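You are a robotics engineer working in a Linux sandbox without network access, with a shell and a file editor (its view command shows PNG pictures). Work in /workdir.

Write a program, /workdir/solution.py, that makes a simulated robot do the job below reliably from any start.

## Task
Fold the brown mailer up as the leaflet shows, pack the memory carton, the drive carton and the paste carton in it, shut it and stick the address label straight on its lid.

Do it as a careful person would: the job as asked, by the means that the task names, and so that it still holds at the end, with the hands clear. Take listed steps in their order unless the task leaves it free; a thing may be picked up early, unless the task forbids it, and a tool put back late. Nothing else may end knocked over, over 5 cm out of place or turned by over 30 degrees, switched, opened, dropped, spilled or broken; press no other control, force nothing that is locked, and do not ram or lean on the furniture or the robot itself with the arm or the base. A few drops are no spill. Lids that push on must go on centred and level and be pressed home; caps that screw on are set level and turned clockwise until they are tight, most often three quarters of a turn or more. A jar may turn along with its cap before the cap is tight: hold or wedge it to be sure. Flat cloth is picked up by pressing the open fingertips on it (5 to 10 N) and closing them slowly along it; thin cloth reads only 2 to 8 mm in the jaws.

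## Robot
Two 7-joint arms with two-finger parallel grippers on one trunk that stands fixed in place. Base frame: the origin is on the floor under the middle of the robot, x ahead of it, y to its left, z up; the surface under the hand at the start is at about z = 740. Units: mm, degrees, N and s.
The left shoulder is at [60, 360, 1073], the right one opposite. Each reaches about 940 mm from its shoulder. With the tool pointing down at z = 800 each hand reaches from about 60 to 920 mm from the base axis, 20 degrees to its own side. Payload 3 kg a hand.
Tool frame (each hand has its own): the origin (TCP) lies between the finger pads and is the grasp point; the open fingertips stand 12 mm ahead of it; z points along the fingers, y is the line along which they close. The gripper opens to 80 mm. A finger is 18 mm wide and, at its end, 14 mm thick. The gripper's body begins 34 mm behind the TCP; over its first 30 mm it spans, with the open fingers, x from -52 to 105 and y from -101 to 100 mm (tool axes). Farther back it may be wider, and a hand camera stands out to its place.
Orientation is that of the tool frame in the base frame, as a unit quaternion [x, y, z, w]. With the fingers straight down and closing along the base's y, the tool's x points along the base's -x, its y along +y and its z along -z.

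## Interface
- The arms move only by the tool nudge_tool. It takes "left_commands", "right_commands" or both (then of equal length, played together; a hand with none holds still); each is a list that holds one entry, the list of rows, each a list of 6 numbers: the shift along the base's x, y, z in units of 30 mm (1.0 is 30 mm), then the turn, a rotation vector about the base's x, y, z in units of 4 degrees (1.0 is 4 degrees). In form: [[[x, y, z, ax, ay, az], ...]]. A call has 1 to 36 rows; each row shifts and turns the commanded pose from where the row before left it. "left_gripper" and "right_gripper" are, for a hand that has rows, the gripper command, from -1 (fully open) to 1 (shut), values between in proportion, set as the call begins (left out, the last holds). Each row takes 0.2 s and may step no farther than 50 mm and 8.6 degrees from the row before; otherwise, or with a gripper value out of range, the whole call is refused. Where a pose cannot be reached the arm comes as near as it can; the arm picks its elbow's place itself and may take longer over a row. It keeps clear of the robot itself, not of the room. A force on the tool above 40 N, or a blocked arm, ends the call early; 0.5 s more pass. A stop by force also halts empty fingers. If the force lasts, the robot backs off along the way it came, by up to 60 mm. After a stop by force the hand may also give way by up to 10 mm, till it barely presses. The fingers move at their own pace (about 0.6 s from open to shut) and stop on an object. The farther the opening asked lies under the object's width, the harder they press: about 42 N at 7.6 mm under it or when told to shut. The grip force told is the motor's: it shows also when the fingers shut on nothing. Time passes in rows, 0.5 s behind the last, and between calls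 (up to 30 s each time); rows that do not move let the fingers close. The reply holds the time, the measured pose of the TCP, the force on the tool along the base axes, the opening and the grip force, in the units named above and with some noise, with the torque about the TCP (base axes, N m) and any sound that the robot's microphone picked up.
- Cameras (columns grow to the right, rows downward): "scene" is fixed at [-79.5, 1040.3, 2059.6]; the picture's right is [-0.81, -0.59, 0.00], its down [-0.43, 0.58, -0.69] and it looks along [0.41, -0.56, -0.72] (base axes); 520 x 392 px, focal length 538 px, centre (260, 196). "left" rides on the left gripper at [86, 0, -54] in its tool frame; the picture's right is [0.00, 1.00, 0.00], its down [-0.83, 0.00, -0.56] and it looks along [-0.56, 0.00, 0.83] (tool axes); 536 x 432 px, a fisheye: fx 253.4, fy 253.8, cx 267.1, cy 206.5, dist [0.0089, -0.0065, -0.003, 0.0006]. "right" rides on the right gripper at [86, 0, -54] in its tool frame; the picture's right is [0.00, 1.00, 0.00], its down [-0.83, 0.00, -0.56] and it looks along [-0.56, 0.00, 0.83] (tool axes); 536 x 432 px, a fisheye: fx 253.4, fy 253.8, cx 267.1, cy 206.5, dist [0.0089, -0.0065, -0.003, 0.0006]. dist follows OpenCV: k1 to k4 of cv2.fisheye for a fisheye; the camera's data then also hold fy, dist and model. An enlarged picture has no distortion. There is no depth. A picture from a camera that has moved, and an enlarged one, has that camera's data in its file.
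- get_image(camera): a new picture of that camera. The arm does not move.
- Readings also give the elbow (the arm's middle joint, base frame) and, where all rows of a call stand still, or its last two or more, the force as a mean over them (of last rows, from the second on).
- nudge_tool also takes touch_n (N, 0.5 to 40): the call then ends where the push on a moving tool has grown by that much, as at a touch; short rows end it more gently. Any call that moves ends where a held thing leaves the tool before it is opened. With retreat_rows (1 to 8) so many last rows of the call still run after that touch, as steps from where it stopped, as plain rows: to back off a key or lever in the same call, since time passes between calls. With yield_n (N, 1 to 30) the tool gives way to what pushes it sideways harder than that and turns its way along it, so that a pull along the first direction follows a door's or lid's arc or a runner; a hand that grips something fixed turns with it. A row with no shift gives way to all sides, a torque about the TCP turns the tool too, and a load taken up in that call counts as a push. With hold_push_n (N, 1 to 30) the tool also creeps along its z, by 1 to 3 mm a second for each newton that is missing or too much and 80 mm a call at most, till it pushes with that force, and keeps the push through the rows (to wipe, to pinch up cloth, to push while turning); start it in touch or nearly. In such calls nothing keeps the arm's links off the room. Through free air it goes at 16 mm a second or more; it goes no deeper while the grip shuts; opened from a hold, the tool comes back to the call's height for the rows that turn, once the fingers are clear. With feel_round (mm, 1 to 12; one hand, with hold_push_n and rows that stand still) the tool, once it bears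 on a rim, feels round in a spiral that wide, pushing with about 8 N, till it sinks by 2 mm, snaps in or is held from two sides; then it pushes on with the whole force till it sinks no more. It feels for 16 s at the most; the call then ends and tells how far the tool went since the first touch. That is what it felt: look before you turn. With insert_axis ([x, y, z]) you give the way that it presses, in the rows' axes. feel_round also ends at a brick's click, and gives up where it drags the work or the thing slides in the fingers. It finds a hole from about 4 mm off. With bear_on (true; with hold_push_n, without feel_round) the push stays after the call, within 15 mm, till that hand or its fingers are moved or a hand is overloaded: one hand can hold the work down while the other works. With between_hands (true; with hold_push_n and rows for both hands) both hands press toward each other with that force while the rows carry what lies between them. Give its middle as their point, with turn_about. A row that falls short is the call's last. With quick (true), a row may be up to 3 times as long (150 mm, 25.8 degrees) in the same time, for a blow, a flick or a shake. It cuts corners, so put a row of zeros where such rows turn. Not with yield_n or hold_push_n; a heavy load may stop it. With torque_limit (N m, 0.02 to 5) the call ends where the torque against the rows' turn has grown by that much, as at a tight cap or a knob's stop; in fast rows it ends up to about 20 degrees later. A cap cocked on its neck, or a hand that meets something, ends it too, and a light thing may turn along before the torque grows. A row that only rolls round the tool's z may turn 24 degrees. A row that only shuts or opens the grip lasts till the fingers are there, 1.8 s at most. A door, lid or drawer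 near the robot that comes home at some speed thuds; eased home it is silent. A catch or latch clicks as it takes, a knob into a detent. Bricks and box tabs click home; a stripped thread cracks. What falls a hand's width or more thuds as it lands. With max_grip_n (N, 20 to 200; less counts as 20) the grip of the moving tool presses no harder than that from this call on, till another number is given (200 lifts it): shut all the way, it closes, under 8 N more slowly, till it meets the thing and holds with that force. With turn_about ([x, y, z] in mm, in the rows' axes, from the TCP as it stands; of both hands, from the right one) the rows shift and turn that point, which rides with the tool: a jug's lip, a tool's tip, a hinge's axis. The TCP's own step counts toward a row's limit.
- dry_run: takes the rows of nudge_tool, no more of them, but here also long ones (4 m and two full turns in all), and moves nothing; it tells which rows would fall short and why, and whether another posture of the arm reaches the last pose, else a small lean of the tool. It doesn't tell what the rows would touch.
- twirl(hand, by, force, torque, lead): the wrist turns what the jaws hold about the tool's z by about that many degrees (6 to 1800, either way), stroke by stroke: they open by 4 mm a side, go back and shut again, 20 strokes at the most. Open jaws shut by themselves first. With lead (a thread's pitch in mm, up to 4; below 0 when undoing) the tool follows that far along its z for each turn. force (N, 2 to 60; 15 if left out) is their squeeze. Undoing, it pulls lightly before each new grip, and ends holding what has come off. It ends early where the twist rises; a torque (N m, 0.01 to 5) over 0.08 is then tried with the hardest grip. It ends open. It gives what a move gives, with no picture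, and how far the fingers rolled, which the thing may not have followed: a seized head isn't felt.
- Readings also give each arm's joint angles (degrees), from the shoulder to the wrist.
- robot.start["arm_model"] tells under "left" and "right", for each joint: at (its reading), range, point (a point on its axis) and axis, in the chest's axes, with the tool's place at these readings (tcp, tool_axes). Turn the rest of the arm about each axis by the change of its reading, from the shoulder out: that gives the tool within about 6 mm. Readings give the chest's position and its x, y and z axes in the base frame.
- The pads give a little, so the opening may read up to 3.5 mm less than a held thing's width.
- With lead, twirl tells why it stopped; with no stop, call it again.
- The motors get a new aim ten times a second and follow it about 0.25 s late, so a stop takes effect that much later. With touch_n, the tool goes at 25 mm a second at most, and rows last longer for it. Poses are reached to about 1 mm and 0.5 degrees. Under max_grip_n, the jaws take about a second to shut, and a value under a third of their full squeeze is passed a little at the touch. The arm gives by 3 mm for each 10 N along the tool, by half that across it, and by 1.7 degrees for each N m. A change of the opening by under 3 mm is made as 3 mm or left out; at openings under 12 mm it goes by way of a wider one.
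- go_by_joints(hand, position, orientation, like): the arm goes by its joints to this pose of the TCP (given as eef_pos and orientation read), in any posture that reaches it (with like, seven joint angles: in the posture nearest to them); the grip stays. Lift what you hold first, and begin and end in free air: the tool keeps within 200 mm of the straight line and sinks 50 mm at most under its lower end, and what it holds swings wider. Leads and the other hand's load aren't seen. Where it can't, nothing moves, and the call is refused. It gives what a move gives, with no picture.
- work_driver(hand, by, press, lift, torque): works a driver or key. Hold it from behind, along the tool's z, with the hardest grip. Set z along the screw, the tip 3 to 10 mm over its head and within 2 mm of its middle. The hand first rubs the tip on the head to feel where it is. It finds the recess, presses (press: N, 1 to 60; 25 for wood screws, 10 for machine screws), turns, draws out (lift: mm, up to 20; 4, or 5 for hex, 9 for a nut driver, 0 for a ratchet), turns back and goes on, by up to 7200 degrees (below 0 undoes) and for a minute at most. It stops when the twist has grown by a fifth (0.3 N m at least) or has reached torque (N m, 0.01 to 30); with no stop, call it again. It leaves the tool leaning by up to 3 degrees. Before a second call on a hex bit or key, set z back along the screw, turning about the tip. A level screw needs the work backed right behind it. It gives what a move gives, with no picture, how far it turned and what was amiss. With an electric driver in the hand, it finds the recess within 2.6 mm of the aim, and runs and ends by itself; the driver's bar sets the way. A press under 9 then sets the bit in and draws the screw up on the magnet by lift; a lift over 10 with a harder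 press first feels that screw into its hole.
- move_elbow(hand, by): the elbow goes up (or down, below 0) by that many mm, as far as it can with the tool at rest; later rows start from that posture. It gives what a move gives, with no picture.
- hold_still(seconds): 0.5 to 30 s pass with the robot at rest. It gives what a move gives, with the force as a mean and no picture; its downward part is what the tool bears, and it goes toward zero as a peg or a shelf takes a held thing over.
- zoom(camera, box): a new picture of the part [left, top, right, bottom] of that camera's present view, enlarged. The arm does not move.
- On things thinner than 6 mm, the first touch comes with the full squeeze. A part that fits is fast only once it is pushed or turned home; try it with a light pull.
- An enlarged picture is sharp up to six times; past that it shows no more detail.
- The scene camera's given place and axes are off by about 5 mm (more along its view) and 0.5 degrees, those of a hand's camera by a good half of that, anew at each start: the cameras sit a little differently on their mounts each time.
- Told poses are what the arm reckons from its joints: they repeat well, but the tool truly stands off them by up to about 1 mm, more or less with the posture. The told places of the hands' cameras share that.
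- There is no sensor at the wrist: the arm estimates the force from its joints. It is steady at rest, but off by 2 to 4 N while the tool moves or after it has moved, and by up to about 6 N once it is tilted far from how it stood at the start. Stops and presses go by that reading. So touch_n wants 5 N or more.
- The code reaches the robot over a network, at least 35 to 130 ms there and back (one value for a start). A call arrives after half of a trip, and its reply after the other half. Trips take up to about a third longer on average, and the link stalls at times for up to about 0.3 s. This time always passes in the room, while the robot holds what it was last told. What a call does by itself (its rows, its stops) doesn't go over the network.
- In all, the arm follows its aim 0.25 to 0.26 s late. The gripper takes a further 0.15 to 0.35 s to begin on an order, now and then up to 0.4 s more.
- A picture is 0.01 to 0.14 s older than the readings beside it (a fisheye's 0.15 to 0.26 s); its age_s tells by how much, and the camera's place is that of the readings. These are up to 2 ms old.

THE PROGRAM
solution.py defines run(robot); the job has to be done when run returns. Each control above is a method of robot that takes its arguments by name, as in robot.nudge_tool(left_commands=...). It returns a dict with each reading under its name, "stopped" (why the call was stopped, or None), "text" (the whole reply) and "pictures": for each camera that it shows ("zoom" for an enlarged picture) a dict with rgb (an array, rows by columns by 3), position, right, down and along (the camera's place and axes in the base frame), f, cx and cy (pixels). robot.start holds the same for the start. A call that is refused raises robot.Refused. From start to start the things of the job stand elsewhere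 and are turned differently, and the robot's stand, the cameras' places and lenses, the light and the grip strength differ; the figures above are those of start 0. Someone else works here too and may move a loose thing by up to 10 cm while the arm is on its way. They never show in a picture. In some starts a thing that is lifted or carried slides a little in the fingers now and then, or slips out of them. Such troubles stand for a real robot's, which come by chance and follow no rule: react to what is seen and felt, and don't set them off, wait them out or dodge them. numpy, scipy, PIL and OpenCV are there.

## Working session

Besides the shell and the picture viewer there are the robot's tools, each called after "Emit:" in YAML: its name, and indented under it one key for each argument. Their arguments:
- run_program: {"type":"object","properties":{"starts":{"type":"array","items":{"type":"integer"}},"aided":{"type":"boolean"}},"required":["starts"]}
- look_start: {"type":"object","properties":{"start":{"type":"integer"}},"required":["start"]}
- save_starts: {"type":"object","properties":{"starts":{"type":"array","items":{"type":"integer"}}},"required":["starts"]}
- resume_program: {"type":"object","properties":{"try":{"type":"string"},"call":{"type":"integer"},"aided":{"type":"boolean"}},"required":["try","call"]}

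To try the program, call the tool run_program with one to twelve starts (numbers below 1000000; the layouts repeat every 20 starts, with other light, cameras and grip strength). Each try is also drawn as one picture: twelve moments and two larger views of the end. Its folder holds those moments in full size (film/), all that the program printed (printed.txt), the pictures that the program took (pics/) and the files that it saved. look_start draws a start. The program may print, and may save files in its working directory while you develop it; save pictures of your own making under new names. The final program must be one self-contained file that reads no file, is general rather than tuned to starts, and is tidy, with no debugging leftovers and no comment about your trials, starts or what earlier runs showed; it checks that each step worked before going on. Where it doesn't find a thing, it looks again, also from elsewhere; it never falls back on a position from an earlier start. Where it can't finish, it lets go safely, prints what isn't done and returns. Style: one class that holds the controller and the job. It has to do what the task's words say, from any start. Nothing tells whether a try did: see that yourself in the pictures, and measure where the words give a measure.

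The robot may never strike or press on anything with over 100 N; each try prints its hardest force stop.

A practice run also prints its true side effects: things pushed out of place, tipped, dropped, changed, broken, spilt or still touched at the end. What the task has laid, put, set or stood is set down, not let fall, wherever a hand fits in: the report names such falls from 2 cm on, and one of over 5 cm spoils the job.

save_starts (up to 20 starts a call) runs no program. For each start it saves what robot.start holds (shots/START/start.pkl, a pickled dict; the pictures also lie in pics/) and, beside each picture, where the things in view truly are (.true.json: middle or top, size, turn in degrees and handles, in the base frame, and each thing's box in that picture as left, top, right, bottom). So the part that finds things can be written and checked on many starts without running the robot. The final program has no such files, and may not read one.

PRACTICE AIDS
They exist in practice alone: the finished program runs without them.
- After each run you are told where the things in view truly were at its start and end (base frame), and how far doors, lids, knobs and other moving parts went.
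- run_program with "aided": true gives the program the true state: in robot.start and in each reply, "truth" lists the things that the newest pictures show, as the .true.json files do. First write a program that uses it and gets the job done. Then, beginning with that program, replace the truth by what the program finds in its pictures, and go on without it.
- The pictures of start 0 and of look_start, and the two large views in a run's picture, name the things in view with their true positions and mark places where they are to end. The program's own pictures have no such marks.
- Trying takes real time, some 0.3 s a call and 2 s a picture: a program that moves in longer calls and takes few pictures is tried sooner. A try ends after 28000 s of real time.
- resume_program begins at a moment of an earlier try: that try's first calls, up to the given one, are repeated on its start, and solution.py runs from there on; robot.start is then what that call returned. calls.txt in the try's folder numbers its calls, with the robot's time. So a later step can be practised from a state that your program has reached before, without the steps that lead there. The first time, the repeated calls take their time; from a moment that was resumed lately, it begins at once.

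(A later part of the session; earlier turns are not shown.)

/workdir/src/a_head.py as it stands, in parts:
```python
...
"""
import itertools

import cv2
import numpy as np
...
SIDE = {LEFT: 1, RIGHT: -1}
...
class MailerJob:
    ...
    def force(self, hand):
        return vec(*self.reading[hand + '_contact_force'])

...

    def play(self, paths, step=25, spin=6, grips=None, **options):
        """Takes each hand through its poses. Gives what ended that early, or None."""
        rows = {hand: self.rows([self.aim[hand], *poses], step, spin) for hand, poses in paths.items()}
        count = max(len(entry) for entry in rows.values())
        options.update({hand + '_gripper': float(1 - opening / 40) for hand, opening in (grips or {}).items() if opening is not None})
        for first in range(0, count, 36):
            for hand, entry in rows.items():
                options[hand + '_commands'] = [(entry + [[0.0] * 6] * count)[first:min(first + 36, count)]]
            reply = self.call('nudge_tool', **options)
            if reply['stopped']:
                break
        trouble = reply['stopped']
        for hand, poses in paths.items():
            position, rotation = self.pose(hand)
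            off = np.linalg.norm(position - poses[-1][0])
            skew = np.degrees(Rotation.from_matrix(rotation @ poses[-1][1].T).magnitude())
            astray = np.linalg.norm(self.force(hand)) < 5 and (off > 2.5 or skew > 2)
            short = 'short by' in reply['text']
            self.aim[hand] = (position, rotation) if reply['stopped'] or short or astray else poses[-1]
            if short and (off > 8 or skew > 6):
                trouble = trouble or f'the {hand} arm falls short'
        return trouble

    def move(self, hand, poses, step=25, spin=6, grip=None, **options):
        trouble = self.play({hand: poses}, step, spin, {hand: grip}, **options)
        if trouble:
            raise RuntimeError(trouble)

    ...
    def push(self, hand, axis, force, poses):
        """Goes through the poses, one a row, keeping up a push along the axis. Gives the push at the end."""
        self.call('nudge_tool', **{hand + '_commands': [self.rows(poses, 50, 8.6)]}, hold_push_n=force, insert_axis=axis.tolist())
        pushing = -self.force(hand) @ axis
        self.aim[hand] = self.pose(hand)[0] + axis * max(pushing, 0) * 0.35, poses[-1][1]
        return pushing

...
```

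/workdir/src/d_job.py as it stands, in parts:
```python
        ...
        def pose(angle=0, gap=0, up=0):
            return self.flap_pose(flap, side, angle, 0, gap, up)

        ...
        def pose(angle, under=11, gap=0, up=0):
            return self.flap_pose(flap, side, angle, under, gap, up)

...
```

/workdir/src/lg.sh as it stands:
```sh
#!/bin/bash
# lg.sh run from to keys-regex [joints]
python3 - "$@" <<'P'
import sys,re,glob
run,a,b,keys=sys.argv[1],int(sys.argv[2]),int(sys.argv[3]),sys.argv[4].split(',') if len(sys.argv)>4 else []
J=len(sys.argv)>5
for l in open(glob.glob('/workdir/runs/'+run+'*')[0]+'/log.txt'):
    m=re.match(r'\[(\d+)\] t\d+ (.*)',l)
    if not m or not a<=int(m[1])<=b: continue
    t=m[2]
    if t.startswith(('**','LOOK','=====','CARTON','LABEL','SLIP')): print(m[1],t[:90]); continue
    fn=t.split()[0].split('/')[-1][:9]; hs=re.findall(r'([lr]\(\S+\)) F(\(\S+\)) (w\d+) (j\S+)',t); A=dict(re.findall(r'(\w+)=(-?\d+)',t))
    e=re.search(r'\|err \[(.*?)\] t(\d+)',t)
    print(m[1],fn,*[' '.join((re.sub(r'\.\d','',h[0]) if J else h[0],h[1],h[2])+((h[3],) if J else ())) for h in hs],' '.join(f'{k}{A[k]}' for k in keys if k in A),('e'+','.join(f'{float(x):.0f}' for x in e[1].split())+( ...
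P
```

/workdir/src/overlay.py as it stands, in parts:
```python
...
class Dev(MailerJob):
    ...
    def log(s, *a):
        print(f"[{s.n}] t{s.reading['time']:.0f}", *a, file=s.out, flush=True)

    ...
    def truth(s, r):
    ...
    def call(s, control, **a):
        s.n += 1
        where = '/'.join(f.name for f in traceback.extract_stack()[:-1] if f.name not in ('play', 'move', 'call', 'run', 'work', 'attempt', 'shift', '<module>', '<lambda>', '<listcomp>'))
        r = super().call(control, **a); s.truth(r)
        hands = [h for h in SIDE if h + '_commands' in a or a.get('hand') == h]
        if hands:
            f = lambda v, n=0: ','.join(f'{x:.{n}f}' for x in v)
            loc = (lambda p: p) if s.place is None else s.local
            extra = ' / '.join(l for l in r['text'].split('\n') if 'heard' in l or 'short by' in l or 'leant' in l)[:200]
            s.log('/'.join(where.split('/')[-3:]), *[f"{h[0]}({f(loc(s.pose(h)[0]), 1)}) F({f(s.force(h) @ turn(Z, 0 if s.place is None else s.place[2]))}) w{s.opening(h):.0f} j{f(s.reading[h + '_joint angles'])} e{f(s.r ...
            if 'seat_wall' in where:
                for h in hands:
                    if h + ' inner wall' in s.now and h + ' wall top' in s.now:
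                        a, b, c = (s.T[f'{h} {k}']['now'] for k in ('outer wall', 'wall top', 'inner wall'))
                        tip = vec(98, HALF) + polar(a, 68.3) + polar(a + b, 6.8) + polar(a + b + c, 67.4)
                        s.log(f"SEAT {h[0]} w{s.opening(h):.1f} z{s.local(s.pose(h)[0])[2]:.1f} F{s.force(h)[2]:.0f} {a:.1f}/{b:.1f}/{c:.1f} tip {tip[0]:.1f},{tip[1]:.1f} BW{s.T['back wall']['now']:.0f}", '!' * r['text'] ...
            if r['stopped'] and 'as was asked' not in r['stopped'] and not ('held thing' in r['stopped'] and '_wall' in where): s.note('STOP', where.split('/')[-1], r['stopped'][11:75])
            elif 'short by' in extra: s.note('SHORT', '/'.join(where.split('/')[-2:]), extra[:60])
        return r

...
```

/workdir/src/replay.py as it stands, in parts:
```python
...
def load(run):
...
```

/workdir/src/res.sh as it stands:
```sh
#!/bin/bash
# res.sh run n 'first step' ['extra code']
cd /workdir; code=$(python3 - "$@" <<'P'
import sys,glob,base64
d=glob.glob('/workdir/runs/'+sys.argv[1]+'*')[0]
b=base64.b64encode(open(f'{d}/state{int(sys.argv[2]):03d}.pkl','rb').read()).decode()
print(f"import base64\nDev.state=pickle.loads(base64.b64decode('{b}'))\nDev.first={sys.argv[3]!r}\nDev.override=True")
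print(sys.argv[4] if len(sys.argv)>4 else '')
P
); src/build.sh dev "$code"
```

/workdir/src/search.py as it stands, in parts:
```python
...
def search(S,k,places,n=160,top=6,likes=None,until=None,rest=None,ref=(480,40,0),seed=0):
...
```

```bash
cd /workdir; python3 - <<'P'
import pickle,numpy as np,re
np.set_printoptions(precision=1,suppress=True)
for r in (158,148):
    d=f'runs/076_start{r}'
    M=pickle.load(open(d+'/meta.pkl','rb'))
    L=open(d+'/log.txt').read().split('\n')
    st=[int(re.match(r'\[(\d+)',l)[1]) for l in L if '===== fold the' in l and 'wall' in l or '===== pack the mem' in l]
    print(r,st,[l[:60] for l in L if '** STOP' in l])
    for m in M:
        if st[0]<=m['n']<=st[-1]: print(m['n'],m['hand'],m['by'][-3:],[(np.array(m['reading'][h+'_eef_pos']),m['reading'][h+'_contact_force'][2]) for h in ('left','right') if m['reading'][h+'_grip_width']<8])
P
grep -c "held" runs/076_start158/calls.txt; head -3 runs/076_start158/calls.txt
```

```text
158 [300, 344, 401] ['[31] t63 ** STOP set_down row 3 (right hand): the arm was bl', '[160] t262 ** STOP take_front row 2 (left hand): the arm was']
305 left ['hover', 'look', 'look'] [(array([443. , 337.3, 852.8]), 0.0), (array([455.8,   9.4, 910.9]), 14.3)]
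344 left ['fold_wall', 'look', 'look'] [(array([455.4,   9.3, 910.6]), 15.0)]
349 left ['hover', 'look', 'look'] [(array([455.4,   9.3, 910.5]), 15.0)]
362 right ['hover', 'look', 'look'] [(array([471.4, 173.3, 909.4]), 15.5), (array([ 372.5, -140.3,  851.9]), -0.5)]
401 right ['fold_wall', 'look', 'look'] [(array([471.5, 174.4, 909.1]), -1.2)]
148 [251, 312, 382] ['[331] t560 ** STOP loosen row 4 (right hand): the force on t']
256 left ['hover', 'look', 'look'] [(array([372.2, 141.1, 852.3]), 0.1), (array([ 473.2, -169.4,  911.1]), 14.8)]
312 left ['fold_wall', 'look', 'look'] [(array([ 474. , -173.1,  911.3]), 2.0)]
317 left ['hover', 'look', 'look'] [(array([ 474. , -173. ,  911.3]), 3.4)]
330 right ['hover', 'look', 'look'] [(array([448.5,  -5.7, 908.7]), 14.9), (array([ 441.7, -332.5,  852.1]), -0.5)]
338 right ['recover', 'look', 'look'] [(array([448.9,  -5.8, 908.5]), -1.2)]
343 right ['hover', 'look', 'look'] [(array([448.9,  -5.8, 908.5]), -1.2), (array([ 441.1, -339.3,  851.4]), 1.0)]
382 right ['fold_wall', 'look', 'look'] [(array([448.9,  -5.5, 908.8]), -1.3)]
0
1 1.6 s nudge_tool
2 2.7 s hold_still
3 2.8 s get_image
```

```bash
cd /workdir; python3 - <<'P'
s=open('src/a_head.py').read()
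a=s.index("    def play("); b=s.index("    def move(")
s=s[:a]+'''    def rows_played(self):
        """After a stop that only tells of card leaving the jaws, how many rows had been played; else 0."""
        stop = self.reading['stopped'] or ''
        return int(re.search(r'row (\\d+)', stop)[1]) if 'held thing left' in stop and not self.carried else 0

    def play(self, paths, step=25, spin=6, grips=None, **options):
        """Takes each hand through its poses. Gives what ended that early, or None."""
        rows = {hand: self.rows([self.aim[hand], *poses], step, spin) for hand, poses in paths.items()}
        count = max(len(entry) for entry in rows.values())
        options.update({hand + '_gripper': float(1 - opening / 40) for hand, opening in (grips or {}).items() if opening is not None})
        for first in range(0, count, 36):
            for hand, entry in rows.items():
                options[hand + '_commands'] = [(entry + [[0.0] * 6] * count)[first:min(first + 36, count)]]
            reply = self.call('nudge_tool', **options)
            if reply['stopped']:
                break
        if self.rows_played():
            paths = {hand: [pose for index, pose in enumerate(poses, 1) if index == len(poses)
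                            or len(self.rows([self.aim[hand], *poses[:index]], step, spin)) >= first + self.rows_played()]
                     for hand, poses in paths.items()}
            self.aim = {hand: self.pose(hand) for hand in SIDE}
            return self.play(paths, step, spin, **options)
        trouble = reply['stopped']
        if trouble:
            self.aim = {hand: self.pose(hand) for hand in SIDE}
            return trouble
        for hand, poses in paths.items():
            position, rotation = self.pose(hand)
            off = np.linalg.norm(position - poses[-1][0])
            skew = np.degrees(Rotation.from_matrix(rotation @ poses[-1][1].T).magnitude())
            astray = np.linalg.norm(self.force(hand)) < 5 and (off > 2.5 or skew > 2)
            short = 'short by' in reply['text']
            self.aim[hand] = (position, rotation) if short or astray else poses[-1]
            if short and (off > 8 or skew > 6):
                trouble = f'the {hand} arm falls short'
        return trouble

'''+s[b:]
s=s.replace("import itertools\n","import itertools\nimport re\n")
s=s.replace('''        pushing = -self.force(hand) @ axis
''','''        if self.rows_played():
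            return self.push(hand, axis, force, poses[self.rows_played() - 1:])
        pushing = -self.force(hand) @ axis
''')
open('src/a_head.py','w').write(s)
s=open('src/overlay.py').read()
s=s.replace("            if r['stopped'] and 'as was asked'","            if r['stopped'] and 'held thing' in r['stopped']: s.log('HELD', r['stopped'][8:40], before, [(s.pose(h)[0], s.force(h)) for h in SIDE])\n            if r['stopped'] and 'as was asked'")
s=s.replace("and not ('held thing' in r['stopped'] and '_wall' in where)","and not ('held thing' in r['stopped'] and not s.carried)")
s=s.replace("        r = super().call(control, **a); s.truth(r)","        before = [(s.pose(h)[0], s.force(h)) for h in SIDE]\n        r = super().call(control, **a); s.truth(r)")
open('src/overlay.py','w').write(s)
P
grep -n "stopped" src/d_job.py src/b_see.py | head; src/res.sh 076_start141 475 'shut the lid' "
_a=MailerJob.attempt
MailerJob.attempt=lambda s,w,st,*a,**k:_a(s,w,st,*a,**{**k,'tries':1})"
```

```text
src/d_job.py:177:            if not self.reading['stopped']:
src/d_job.py:199:        if self.reading['stopped']:
src/d_job.py:200:            raise RuntimeError(self.reading['stopped'])
src/d_job.py:205:            if not self.reading['stopped']:
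1578 ../final.py
```

Emit:
resume_program:
  try: "076_start141"
  call: 475
  aided: true

```text
start 141: the program ran to its end; ended at 833 s after 53 calls; force stops 0; side effects: parcel label is still touched; picture: runs/079_start141/film.png
truly, at the start (base frame, mm): brown mailer middle [388.0, 141.0, 741.0], turned -93.0 degrees; memory carton middle [341.0, -175.0, 748.0], turned 82.0 degrees; brown mailer inside top [392.0, 141.0, 743.0], turned -93.0 degrees; drive carton middle [653.0, -170.0, 748.0], turned 151.0 degrees; paste carton middle [535.0, -92.0, 748.0], turned 70.0 degrees; address label middle [647.0, 338.0, 815.0], turned -105.0 degrees; brown mailer left back ear middle [483.0, 256.0, 741.0], turned to 0.0 degrees (shut 90.0, open 0.0); brown mailer left wall top middle [397.0, 310.0, 741.0], turned to 0.0 degrees (shut 90.0, open 0.0); brown mailer left inner wall middle [399.0, 347.0, 741.0], turned to 0.0 degrees (shut 90.0, open 0.0); brown mailer left outer wall middle [395.0, 273.0, 741.0], turned to -0.0 degrees (shut 90.0, open 0.0); brown mailer left lid wing middle [573.0, 243.0, 741.0], turned to 0.0 degrees (shut 90.0, open 0.0); label feeder middle [686.0, 328.0, 777.0], turned -105.0 degrees; brown mailer back wall middle [478.0, 136.0, 741.0], turned to -0.0 degrees (shut 90.0, open 0.0); brown mailer left front ear middle [305.0, 266.0, 741.0], turned to -0.0 degrees (shut 90.0, open 0.0); brown mailer lid middle [567.0, 131.0, 741.0], turned to -0.0 degrees (shut 90.0, open 0.0); brown mailer right inner wall middle [376.0, -65.0, 741.0], turned to 0.0 degrees (shut 90.0, open 0.0)
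truly, at the end (base frame, mm): brown mailer middle [496.0, 9.0, 741.0], turned -86.0 degrees; address label middle [643.0, 341.0, 934.0], turned -105.0 degrees; label feeder middle [686.0, 328.0, 777.0], turned -106.0 degrees; purple usb board middle [686.0, 544.0, 755.0], turned -90.0 degrees; blue memory module middle [572.0, 555.0, 753.0], turned -90.0 degrees; red wireless card middle [629.0, 562.0, 753.0], turned -90.0 degrees; brown mailer left wall top middle [489.0, 104.0, 810.0], turned to 86.4 degrees (shut 90.0, open 0.0); brown mailer left outer wall middle [488.0, 107.0, 776.0], turned to 89.6 degrees (shut 90.0, open 0.0); brown mailer left lid wing middle [491.0, 96.0, 782.0], turned to 89.9 degrees (shut 90.0, open 0.0); brown mailer left inner wall middle [489.0, 100.0, 776.0], turned to 92.9 degrees (shut 90.0, open 0.0); yellow clock cell middle [686.0, 602.0, 753.0], turned -90.0 degrees; card rest middle [632.0, 602.0, 745.0], turned -90.0 degrees; grey netbook speaker middle [808.0, 565.0, 745.0], turned -85.0 degrees; red retaining clip middle [755.0, 605.0, 743.0], turned -90.0 degrees; brown mailer right wall top middle [503.0, -86.0, 810.0], turned to 85.0 degrees (shut 90.0, open 0.0); blue memory module middle [572.0, 649.0, 753.0], turned -90.0 degrees
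truly, parts that move: brown mailer left back ear turns from 90 (shut) to 0 (open) degrees: 0 at the start, 0 to 0 on the way, 0 at the end; brown mailer left wall top turns from 90 (shut) to 0 (open) degrees: 0 at the start, 0 to 86.7 on the way, 86.4 at the end; brown mailer left inner wall turns from 90 (shut) to 0 (open) degrees: 0 at the start, 0 to 92.9 on the way, 92.9 at the end; brown mailer left outer wall turns from 90 (shut) to 0 (open) degrees: -0 at the start, -0 to 89.6 on the way, 89.6 at the end; brown mailer left lid wing turns from 90 (shut) to 0 (open) degrees: 0 at the start, 0 to 90 on the way, 89.9 at the end; brown mailer back wall turns from 90 (shut) to 0 (open) degrees: -0 at the start, -0 to 91.1 on the way, 91 at the end; brown mailer left front ear turns from 90 (shut) to 0 (open) degrees: -0 at the start, -0 to -0 on the way, -0 at the end; brown mailer lid turns from 90 (shut) to 0 (open) degrees: -0 at the start, -0.5 to 91.5 on the way, 91.4 at the end
528 calls, 3 notes
```

```bash
cd /workdir; src/lg.sh 079 484 600 L,TF,LLW,RLW,e | grep -v "rest\|swing" | cut -c1-130; grep HELD runs/079*/log.txt | sed 's/array//g'
```

```text
484 push r(13.8,-78.4,186.4) (-0,0,14) w2 L5 TF78 LLW90 RLW88 e1,-1,-0 t3 
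485 fork_lid l(48.1,13.3,175.1) (2,-0,-2) w64 L2 TF79 LLW90 RLW88 e1,-1,-0 t2 
486 push l(48.5,13.1,167.5) (2,4,10) w65 TF81 LLW90 RLW88 e1,-1,-0 t1 
487 grip r(13.9,-78.6,184.5) (0,-1,-0) w14 L2 TF85 LLW90 RLW88 e-0,-1,-0 
488 fork_lid r(-17.5,-153.7,184.3) (1,0,2) w13 L2 TF87 LLW90 RLW88 e-0,-1,-0 
489 fork_lid l(45.9,12.6,149.7) (1,-1,2) w64 L4 TF108 LLW90 RLW88 e-0,-1,-0 
490 fork_lid r(-17.6,-264.2,184.9) (-0,1,1) w13 L4 TF108 LLW90 RLW88 e-0,-1,-0 
493 fork_lid r(0.1,-230.4,169.5) (-0,-2,1) w79 L4 TF109 LLW90 RLW88 e-0,-1,-0 
494 shut_lid l(-2.3,14.5,125.2) (1,1,5) w64 L33 TF116 LLW90 RLW88 e5,-1,0 
495 shut_lid l(1.0,13.6,123.5) (-1,-0,8) w52 L34 TF130 LLW90 RLW88 e6,0,0 
496 shut_lid l(-14.4,14.1,100.9) (2,-0,7) w53 L56 TF130 LLW90 RLW88 e5,-1,-0 
497 shut_lid l(-27.8,14.6,95.2) (1,0,5) w80 L58 TF106 LLW90 RLW88 e7,-1,0 
498 shut_lid l(-31.2,13.9,84.9) (1,-0,5) w80 L86 TF93 LLW90 RLW89 e7,-1,0 
499 shut_lid l(-31.4,14.4,123.4) (0,-1,1) w80 L75 TF102 LLW90 RLW89 e7,-1,0 
501 LOOK ('right',) [0.94, 0.98] moved 7.7 err [-0.2  0.8  0.2] lid 76/75
502 shut_lid l(-32.3,0.3,118.6) (0,-0,1) w0 L75 TF102 LLW90 RLW89 e-0,1,0 
503 shut_lid l(-32.5,0.1,86.5) (0,1,2) w0 L87 TF92 LLW90 RLW89 e-1,1,0 
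504 push l(-32.3,0.2,79.7) (-3,3,14) w0 L92 TF88 LLW90 RLW89 e-1,1,0 
505 shut_lid l(-31.7,1.1,159.8) (1,-1,-0) w0 L91 TF88 LLW90 RLW89 e-1,1,0 
506 hop l(59.9,255.7,180.1) (1,-1,1) w0 L91 LLW90 RLW89 e-1,1,0 
510 LOOK ('left', 'right') [0.97, 0.96] moved 1.5  lid 89/91
510 ===== stick the label on
513 hop l(173.9,317.3,185.4) (1,-2,1) w80 L91 TF88 RLW89  
515 LABEL [646.  340.1 -15.2] 0.61 [-1.   2.1 -0.2]
517 take_labe l(99.5,344.8,94.4) (0,0,2) w50 L91 RLW89 e0,1,-0 
518 take_labe l(140.3,331.9,94.5) (2,-0,2) w50 L91 RLW89 e0,1,-0 
519 grip l(140.1,330.8,94.8) (1,-1,3) w0 L91 TF88 RLW89 e0,1,-0 
520 ** JUMP address label [ 7. -2. 39.]
520 take_labe l(155.1,325.3,152.6) (2,0,3) w0 L91 TF88 RLW89 e0,1,-0 
521 ** JUMP address label [-13.   4.  69.]
521 take_labe l(142.0,330.3,222.1) (2,-0,1) w0 L91 TF88 RLW89 e0,1,-0 
524 ** FAIL stick the label on go_by_joints was refused: it found no way there; nothing moved
525 let_go r(18.5,-371.7,310.1) (-0,1,-2) w79 LLW90 e0,1,-0 
526 let_go r(17.9,-371.9,390.1) (-0,0,-2) w79 LLW90 e0,1,-0 
528 END LLW90 e0,1,-0 
```

```bash
cd /workdir; src/lg.sh 079 511 524 X J | cut -c1-110; cat src/kin.py; cat src/all.py src/worlds.py; sed -n 264,310p dev/steps.py
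```

```text
511 rest l(65,316,300) (1,-1,-0) w0 j-8,-10,12,134,2,55,-84   
512 swing l(67,346,310) (0,-2,1) w0 j-9,-10,9,133,2,57,-91   
513 hop l(173,317,185) (1,-2,1) w80 j-5,18,8,118,-3,44,-11   
515 LABEL [646.  340.1 -15.2] 0.61 [-1.   2.1 -0.2]
516 swing l(95,346,212) (2,0,2) w80 j-84,-27,87,147,127,33,-28   
517 take_labe l(99,344,94) (0,0,2) w50 j-109,-42,115,144,146,47,-36   
518 take_labe l(140,331,94) (2,-0,2) w50 j-112,-46,118,136,144,45,-31   
519 grip l(140,330,94) (1,-1,3) w0 j-112,-46,118,136,144,45,-31   
520 ** JUMP address label [ 7. -2. 39.]
520 take_labe l(155,325,152) (2,0,3) w0 j-108,-39,112,135,136,39,-27   
521 ** JUMP address label [-13.   4.  69.]
521 take_labe l(142,330,222) (2,-0,1) w0 j-96,-27,99,138,124,30,-24   
522 rest r(14,-325,299) (0,-1,1) w79 j4,2,-19,130,56,84,-134   
523 swing r(18,-371,310) (-1,1,-2) w79 j-11,-10,10,133,2,57,-92   
524 ** FAIL stick the label on go_by_joints was refused: it found no way there; nothing moved
"""batched arm kinematics that mimic the robot's pseudo-inverse tracking"""
import sys; sys.path[:0]=['/workdir','/workdir/dev']
import numpy as np, pickle
from scipy.spatial.transform import Rotation as Rot
np.set_printoptions(precision=1, suppress=True, linewidth=220)
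AM=pickle.load(open('/workdir/shots/14/start.pkl','rb'))['arm_model']
LIM=np.array(AM['left']['range']); CH=np.array([0,0,1073.])
def K(a): return np.array([[0,-a[2],a[1]],[a[2],0,-a[0]],[-a[1],a[0],0]])
MOD={h:[(np.array(a)/np.linalg.norm(a),np.array(c),q0) for a,c,q0 in zip(m['axis'],m['point'],m['at'])] for h,m in AM.items() if h in('left','right')}
def fk(h,q):
    N=len(q); R=np.tile(np.eye(3),(N,1,1)); t=np.zeros((N,3)); ax=np.empty((N,7,3)); pt=np.empty((N,7,3))
    for i,(a,c,q0) in enumerate(MOD[h]):
        ax[:,i]=R@a; pt[:,i]=R@c+t; d=np.radians(q[:,i]-q0)[:,None,None]; k=K(a); Q=np.eye(3)+np.sin(d)*k+(1-np.cos(d))*(k@k)
        t=np.einsum('nij,nj->ni',R,c-Q@c)+t; R=R@Q
    return R@np.array(AM[h]['tcp'])+t+CH,R@np.array(AM[h]['tool_axes']).T,ax,pt+CH
def err(p,R,P,Q):
    D=Q@R.transpose(0,2,1); w=.5*np.stack([D[:,2,1]-D[:,1,2],D[:,0,2]-D[:,2,0],D[:,1,0]-D[:,0,1]],1)
    s=np.linalg.norm(w,axis=1,keepdims=True); c=(np.trace(D,axis1=1,axis2=2)[:,None]-1)/2
    return np.hstack([(P-p)/300,w*np.arctan2(s,c)/np.maximum(s,1e-9)])
def jac(p,ax,pt): return np.concatenate([np.cross(ax,p[:,None]-pt)/300,ax],2).transpose(0,2,1)
def step(h,q,P,Q,null=None,avoid=True):
    p,R,ax,pt=fk(h,q); e=err(p,R,P,Q); J=jac(p,ax,pt); Ji=J.transpose(0,2,1)@np.linalg.inv(J@J.transpose(0,2,1)+1e-3*np.eye(6))
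    n=np.linalg.norm(e,axis=1,keepdims=True); dq=np.einsum('nij,nj->ni',Ji,e*np.minimum(1,.3/np.maximum(n,1e-9)))
    g=np.zeros_like(q) if null is None else null(q,pt)
    if avoid: g=g+np.radians(np.maximum(LIM[:,0]+17-q,0)-np.maximum(q-LIM[:,1]+17,0))*.5
    dq+=g-np.einsum('nij,nj->ni',Ji@J,g)
    return np.clip(q+np.degrees(dq),LIM[:,0],LIM[:,1]),n[:,0]*300
def swivel(h,pt):
    """elbow's angle from the top, outward positive"""
    S,E,W=pt[:,0],pt[:,3],pt[:,4]; a=W-S; a/=np.linalg.norm(a,axis=1,keepdims=True); up=np.array([0,0,1.])-a*a[:,2:]; up/=np.linalg.norm(up,axis=1,keepdims=True)
    left=np.cross(up,a); return np.degrees(np.arctan2(((E-S)*left).sum(1),((E-S)*up).sum(1)))*(1 if h=='left' else -1)
def set_swivel(h,q,P,Q,psi,it=70):
    for _ in range(it):
        p,R,ax,pt=fk(h,q); n=np.linalg.svd(jac(p,ax,pt))[2][:,-1]; s0=swivel(h,pt); d=swivel(h,fk(h,q+n*.1)[3])-s0
        q=q+n*np.clip((psi-s0)*.1/np.where(abs(d)<1e-4,1e-4,d),-4,4)[:,None]; q,e=step(h,q,P,Q,avoid=False)
        f=(q[:,1]<0)&(q[:,0]>30)&(q[:,2]<-17); q[f,0]-=180; q[f,1]*=-1; q[f,2]+=180
    return q
def like(h,P,Q,L,it=150):
    q=np.tile(np.array(L,float),(len(P),1))
    for _ in range(it): q,e=step(h,q,P,Q,lambda q,pt:np.radians(np.array(L)-q)*.15,False)
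    for _ in range(5): q,e=step(h,q,P,Q,None,False)
    return q
def caps(h,q):
    p,R,ax,pt=fk(h,q); w=pt[:,4]; a5=ax[:,4]*np.sign((ax[:,4]*(w-pt[:,3])).sum(1))[:,None]; n=ax[:,5]*(-1 if h=='left' else 1); z=R[:,:,2]
    sg=lambda a,b,k=5:a[:,None]+np.linspace(0,1,k)[None,:,None]*(b-a)[:,None]
    return {'fore':(sg(pt[:,3],w-230*a5),60),'plate':(sg(w+85*n,w-190*a5+70*n),40),'w5':(sg(w-10*n,w+80*n,3),52),'l6':(sg(w,p-207*z,3),46),'col':(sg(p-120*z,p-225*z,4),46),
            'hand':(sg(p-68*z-70*R[:,:,1],p-68*z+70*R[:,:,1],7),34),'cam':(sg(p-54*z+90*R[:,:,0],p-95*z+30*R[:,:,0],3),16)}
def gap(ql,qr):
    A,B=caps('left',ql),caps('right',qr); st=lambda C:(np.concatenate([a for a,r in C.values()],1),np.concatenate([[r]*a.shape[1] for a,r in C.values()]),np.concatenate([[k not in('hand','cam')]*a.shape[1] for k,(a,r) in C.items()]))
    (a,ra,ia),(b,rb,ib)=st(A),st(B); D=np.linalg.norm(a[:,:,None]-b[:,None],axis=3)-ra[:,None]-rb
    return np.where(ia[:,None]|ib,D,999).min((1,2))
def record(place=(480,40,0),job=None,world=None):
    """the program's rows, with no vision: list of (step, function, kind, data)"""
    import importlib, final as F, traceback
    importlib.reload(F); S=[]
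    class Rb:
        class Refused(Exception): pass
        start=pickle.load(open('/workdir/shots/14/start.pkl','rb')); r=dict(start); t=0; n=0
        def out(s): s.n+=1; return {**s.r,'stopped':None,'text':'heard: click, click\n'}
        def fn(s): return '/'.join([f.name for f in traceback.extract_stack() if f.filename.endswith('final.py') and f.name not in('play','move','call','shift','work','attempt','<lambda>','push','grip')][-2:])
        def nudge_tool(s,**a):
            out={}
            for h in F.SIDE:
                if h+'_commands' in a:
                    rows=a[h+'_commands'][0]; assert 0<len(rows)<=36; p=np.array(s.r[h+'_eef_pos']); R=Rot.from_quat(s.r[h+'_orientation']); out[h]=[]
                    for w in rows:
                        w=np.array(w); assert np.linalg.norm(w[:3])*30<=50.01 and np.linalg.norm(w[3:])*4<=8.601
                        p=p+w[:3]*30; R=Rot.from_rotvec(w[3:]*4,degrees=True)*R; out[h].append((p,R.as_matrix()))
                    s.r[h+'_eef_pos']=p; s.r[h+'_orientation']=R.as_quat(); s.r[h+'_contact_force']=[0,0,0]
                    if 'hold_push_n' in a: s.r[h+'_contact_force']=-np.array(a['insert_axis'])*9
                    if h+'_gripper' in a: assert abs(a[h+'_gripper'])<=1; s.r[h+'_grip_width']=max(3,40*(1-a[h+'_gripper']))
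                    if a.get('max_grip_n')==20: s.r[h+'_grip_width']=s.w
            s.t+=.2*len(rows)+.7; S.append((s.step,s.fn(),'rows',out,dict(j.folds),{h:s.r[h+'_grip_width'] for h in F.SIDE})); return s.out()
        def hold_still(s,seconds): s.t+=seconds; return s.out()
        def go_by_joints(s,hand,position,orientation,like):
            s.r[hand+'_eef_pos']=position; s.r[hand+'_orientation']=orientation; s.t+=3
            S.append((s.step,s.fn(),'swing',(hand,np.array(position),Rot.from_quat(orientation).as_matrix(),like),None,None)); return s.out()
    class M(job or F.MailerJob):
        def survey(s):
            s.place=F.vec(*place); s.label=F.vec(620,380,0); s.cartons={n:F.vec(x,-220,h) for n,x,h in(('memory',380,10),('drive',560,60),('paste',680,-40))}
            s.__dict__.update(world or {}); s.view_from(s.place,130,150,960,45); s.rest('left')
        def make_room(s):
            if world: return super().make_room()
            s.work_place=[s.place,s.place]; s.rest('right')
        def look(s,*h,**k): s.robot.t+=len(h); return 0
        def picture(s,h): s.robot.t+=1
        def seek(s,h,find,p): return np.array(p)
        def pick(s,n): s.robot.w=F.CARTONS[n][0][1]; super().pick(n)
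        def packed(s,*a): return True
        def box_place(s): return super().box_place() if world else s.place+(0,0,1e-3)
        def distance(s,a,b): return 30 if 0<abs(a[2]-b[2])<.01 else super().distance(a,b)
        def label_slip(s): return np.zeros(3)
        def check_label(s): pass
        def lid_angle(s,*a): return 90
        def attempt(s,what,step,*a,**k): s.robot.step=what; return step(*a)
    r=Rb(); j=M(r); j.work(); world or print(r.n,'calls',round(r.t),'s'); return S,j
def simulate(S,places,policy=None,likes=None,ref=(480,40,0),show=None):
    """per step and hand: worst values over the rows, one entry a scenario"""
    places=np.array(places,float); N=len(places); Rz=Rot.from_euler('z',places[:,2:]-ref[2],degrees=True).as_matrix()
    tf=lambda p,R:(Rz@(p-(ref[0],ref[1],0))+np.c_[places[:,:2],np.zeros(N)],Rz@R)
    q={h:np.tile(AM[h]['at'],(N,1)).astype(float) for h in('left','right')}; out={}; last=None; aim={}
    for k,(st,fn,kind,data,folds,grips) in enumerate(S):
        if st!=last and policy and len(aim)==2: policy(st,q,aim)
        last=st; o=out.setdefault(st,{})
        if kind=='swing':
            h,p,R,L=data; aim[h]=(np.tile(p,(N,1)),np.tile(R,(N,1,1))) if fn.endswith('rest/swing') else tf(p,R); L=(likes or {}).get(k,L); q[h]=like(h,*aim[h],L); continue
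        for i in range(len(next(iter(data.values())))):
            for h in data:
                aim[h]=tf(*data[h][i]); q0=q[h]
                for _ in range(2): q[h],e=step(h,q[h],*aim[h])
                mg=np.minimum(q[h]-LIM[:,0],LIM[:,1]-q[h])
                for key,v in (('rate',abs(q[h]-q0).max(1)),('lim',-mg.min(1)),('err',e)):
                    if key=='lim': o[h[0],'which']=np.where(v>o.get((h[0],key),-999),mg.argmin(1)+1,o.get((h[0],'which'),0))
                    o[h[0],key]=np.maximum(o.get((h[0],key),-999),v)
            if i%3==0 or i==len(data[h])-1: o['gap']=np.minimum(o.get('gap',999),gap(q['left'],q['right']))
        if show is not None: show(st,fn,data,q)
    return out
def segments(S,places,choose=None,ref=(480,40,0)):
    """worst values per stretch of a hand between its swings; choose(k,hand,q,aim,fn) may change the posture after a swing"""
    places=np.array(places,float); N=len(places); Rz=Rot.from_euler('z',places[:,2:]-ref[2],degrees=True).as_matrix()
    tf=lambda p,R:(Rz@(p-(ref[0],ref[1],0))+np.c_[places[:,:2],np.zeros(N)],Rz@R)
    q={h:np.tile(AM[h]['at'],(N,1)).astype(float) for h in('left','right')}; out={}; cur={}
    for k,(st,fn,kind,data,folds,grips) in enumerate(S):
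        if kind=='swing':
            h,p,R,L=data; aim=(np.tile(p,(N,1)),np.tile(R,(N,1,1))) if fn.endswith('rest/swing') else tf(p,R)
            q[h]=like(h,*aim,L,60)
            if choose: q[h]=choose(k,h,q[h],aim,fn,L)
            cur[h]=(k,'side' if R[2,2]>-.9 else 'above'); continue
        for i in range(len(next(iter(data.values())))):
            for h in data:
                aim=tf(*data[h][i]); q0=q[h]
                for _ in range(2): q[h],e=step(h,q[h],*aim)
                for _ in range(8):
                    if e.max()<1.5: break
                    q[h],e=step(h,q[h],*aim)
                mg=np.minimum(q[h]-LIM[:,0],LIM[:,1]-q[h]); o=out.setdefault((h,cur.get(h),st),{})
                for key,v in (('rate',abs(q[h]-q0).max(1)),('lim',-mg.min(1)),('err',e)):
                    if key=='lim': o['which']=np.where(v>o.get(key,-999),mg.argmin(1)+1,o.get('which',0)); o['where']=np.where(v>o.get(key,-999),fn,o.get('where',''))
                    if not(key!='lim' and i==0 and k and S[k-1][2]=='swing'): o[key]=np.maximum(o.get(key,-999),v)
            if i%2==0 or i==len(data[h])-1:
                g=gap(q['left'],q['right'])
                for h in data: o=out[h,cur.get(h),st]; o['gap']=np.minimum(o.get('gap',999),g)
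    return out
import sys; sys.path.insert(0,'/workdir/src')
from kin import *
import io, contextlib
W=pickle.load(open('/workdir/src/worlds.pkl','rb'))
for s in map(int,sys.argv[1:]):
    b=io.StringIO()
    with contextlib.redirect_stdout(b): S,j=record(world=dict(W[s]))
    t=f"{s} {np.round(W[s]['place'])}->{None if j.work_place is None else np.round(j.work_place[-1])}->{np.round(j.place)} parks {sum('aside' in x[0] and x[1].endswith('set_down') for x in S)//4} "+('' if 'folded, packed' in b.getvalue() else b.getvalue()[:60])
    for (h,seg,st),o in segments(S,[(480,40,0)]).items():
        if seg is None: continue
        u=''.join(f' {tag}{v[0]:.0f}' for tag,v,b in (('e',o['err'],o['err']>2.5),('r',o['rate'],o['rate']>33),('g',o['gap'],o['gap']<15)) if b[0])
        if u: t+=f"\n     {h[0]} {st[-20:]}{u} j{int(o['which'][0])}:{-o['lim'][0]:.0f} {o['where'][0][-18:]}"
    print(t,flush=True)
"""survey results for the 20 layouts, from the truth and the start pictures"""
import sys; sys.path[:0]=['/workdir','/workdir/dev']
import final as F, numpy as np, pickle, layouts
def make(s):
    class Rb: start=pickle.load(open(f'/workdir/shots/{s}/start.pkl','rb'))
    j=F.MailerJob(Rb); T=layouts.truth(s); m=T['brown mailer']; l=T['address label']
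    j.place=F.vec(*m['centre'][:2],F.wrap(m['yaw']+90)); j.label=F.vec(*l['centre'][:2],F.wrap(l['yaw']+90))
    j.cartons={n:F.vec(*T[n+' carton']['centre'][:2],T[n+' carton']['yaw']) for n in F.CARTONS}
    j.map_table([j.develop(h,Rb.start['pictures'][h]) for h in F.SIDE])
    return {k:getattr(j,k) for k in('place','label','cartons','near_edge','right_edge','back')}
if __name__=='__main__':
    W={s:make(s) for s in range(20)}
    import glob
    for f in glob.glob('/workdir/runs/07[3-9]_start*/state0[012]*.pkl'):
        n,st=pickle.load(open(f,'rb')); s=int(f.split('start')[1].split('/')[0])%20
        if st.get('back') is not None and st['work_place'] is None:
            print(s,round(W[s]['near_edge']),round(st['near_edge']),round(W[s]['right_edge']),round(st['right_edge']),np.interp([-100,50,200],*W[s]['back'][:,1::-1].T),np.interp([-100,50,200],*st['back'][:,1::-1].T))
            W[s]={k:st[k] for k in W[s]}
    pickle.dump(W,open('/workdir/src/worlds.pkl','wb'))
def slant(f,tip,pitch):
    t=np.radians(pitch); z=f*np.cos(t)-Z*np.sin(t); return tip-12*z,frame(z,np.cross(f,Z))
def take_label(d):
    l=d.T['address label']; a=np.radians(l['yaw']+90); f=V(np.cos(a),np.sin(a),0); end=V(*l['centre'])-42.5*f
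    A=lambda fwd,up:slant(f,end+f*fwd+Z*up,40); j5=125 if a<0 else -125
    posture(d,L,A(-50,130),[0,25,0,135,j5,30,-70 if j5>0 else -110])
    d.p(L,[A(-25,12)],grip={L:50},step=25); d.p(L,[A(17.5,12)],step=10,tag='in')
    d.p(L,[d.cmd[L]]*5,grip={L:0},tag='grip')
    d.p(L,[A(20,25),A(28,50),A(34,70)],step=6); d.p(L,[A(10,140)],step=25,tag='peeled'); d.pic(L,'peeled'); print(d.T['address label'])
def lab(d,name,cam=L):
    d.pic(cam,name); l=d.T['address label']; print(name,d.M.T@(V(*l['centre'])-d.O),l['yaw'],l['tilt'],l['foot_top_z'])
def dab(d,u,v,up,lean=50):
    R=d.tool((1,0,0),lean); return d.P(u,v,70.2+up)-12*R[:,2]-9*R[:,0]*(lean>0),R
def stick_label(d,v=-18,pitch=50):
    def A(a3,a2,up=0):
        E=V(44,70.4+up)+r2(180-a3,28.3,0)+r2(180-a2,28.3,0)+r2(180-pitch,19.5,0); return slant(d.M@X,d.P(E[0],v,E[1]),pitch)
    posture(d,L,A(pitch,pitch,110),[45,19,-8,140,-110,22,-120])
    d.p(L,[A(pitch+5,pitch+3,15)],step=20)
    d.p(Rr,[(d.P(170,-230,190),d.tool((1,-.3,0),20)),(d.P(170,v,190),d.tool((1,0,0),20))],grip={Rr:80},step=40,turn=8.5,tag='behind'); lab(d,'l0',Rr)
    d.p(L,[A(pitch+5,pitch+3)]+[A(pitch-3*t,pitch-2*t) for t in np.linspace(0,pitch/3,6)],step=5,tag='touch')
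    d.p(L,[A(0,8),A(0,0)],step=3,tag='laid'); lab(d,'l1',Rr)
    d.p(Rr,[dab(d,70,v,45),dab(d,30,v,14),dab(d,9,v,3)],grip={Rr:0},step=15); push(d,Rr,-Z,12,[d.cmd[Rr]]*7,'held'); news(d); lab(d,'l2')
    p,R=d.cmd[L]; y=R[:,1]*np.sign(R[2,1])
    d.p(L,[(p+y*3,R),(p+y*7,R),(p+y*7,R)],grip={L:14},tag='open'); lab(d,'l3')
    for k in range(3): d.shift(L,-d.M@X*7,step=2,tag='back'); news(d); lab(d,f'l{4+k}')
    d.shift(L,-d.M@X*30+Z*10,step=6,tag='back38'); lab(d,'l7')
    d.shift(L,Z*60+d.M@Y*200,tag='up',step=40)
    d.cmd[Rr]=d.pose(Rr); d.shift(Rr,Z*30); d.p(Rr,[dab(d,30,v,40,0)],turn=8); lab(d,'l8',Rr)
    for u in (31,2,-27):
        d.p(Rr,[dab(d,u,v,20,0),dab(d,u,v,2,0)],step=8); push(d,Rr,-Z,10,[d.cmd[Rr]]*6,'dab'); news(d); d.cmd[Rr]=d.pose(Rr); d.shift(Rr,Z*20)
    d.shift(Rr,Z*100,tag='done'); lab(d,'l9',Rr); print(d.T['address label'])
```

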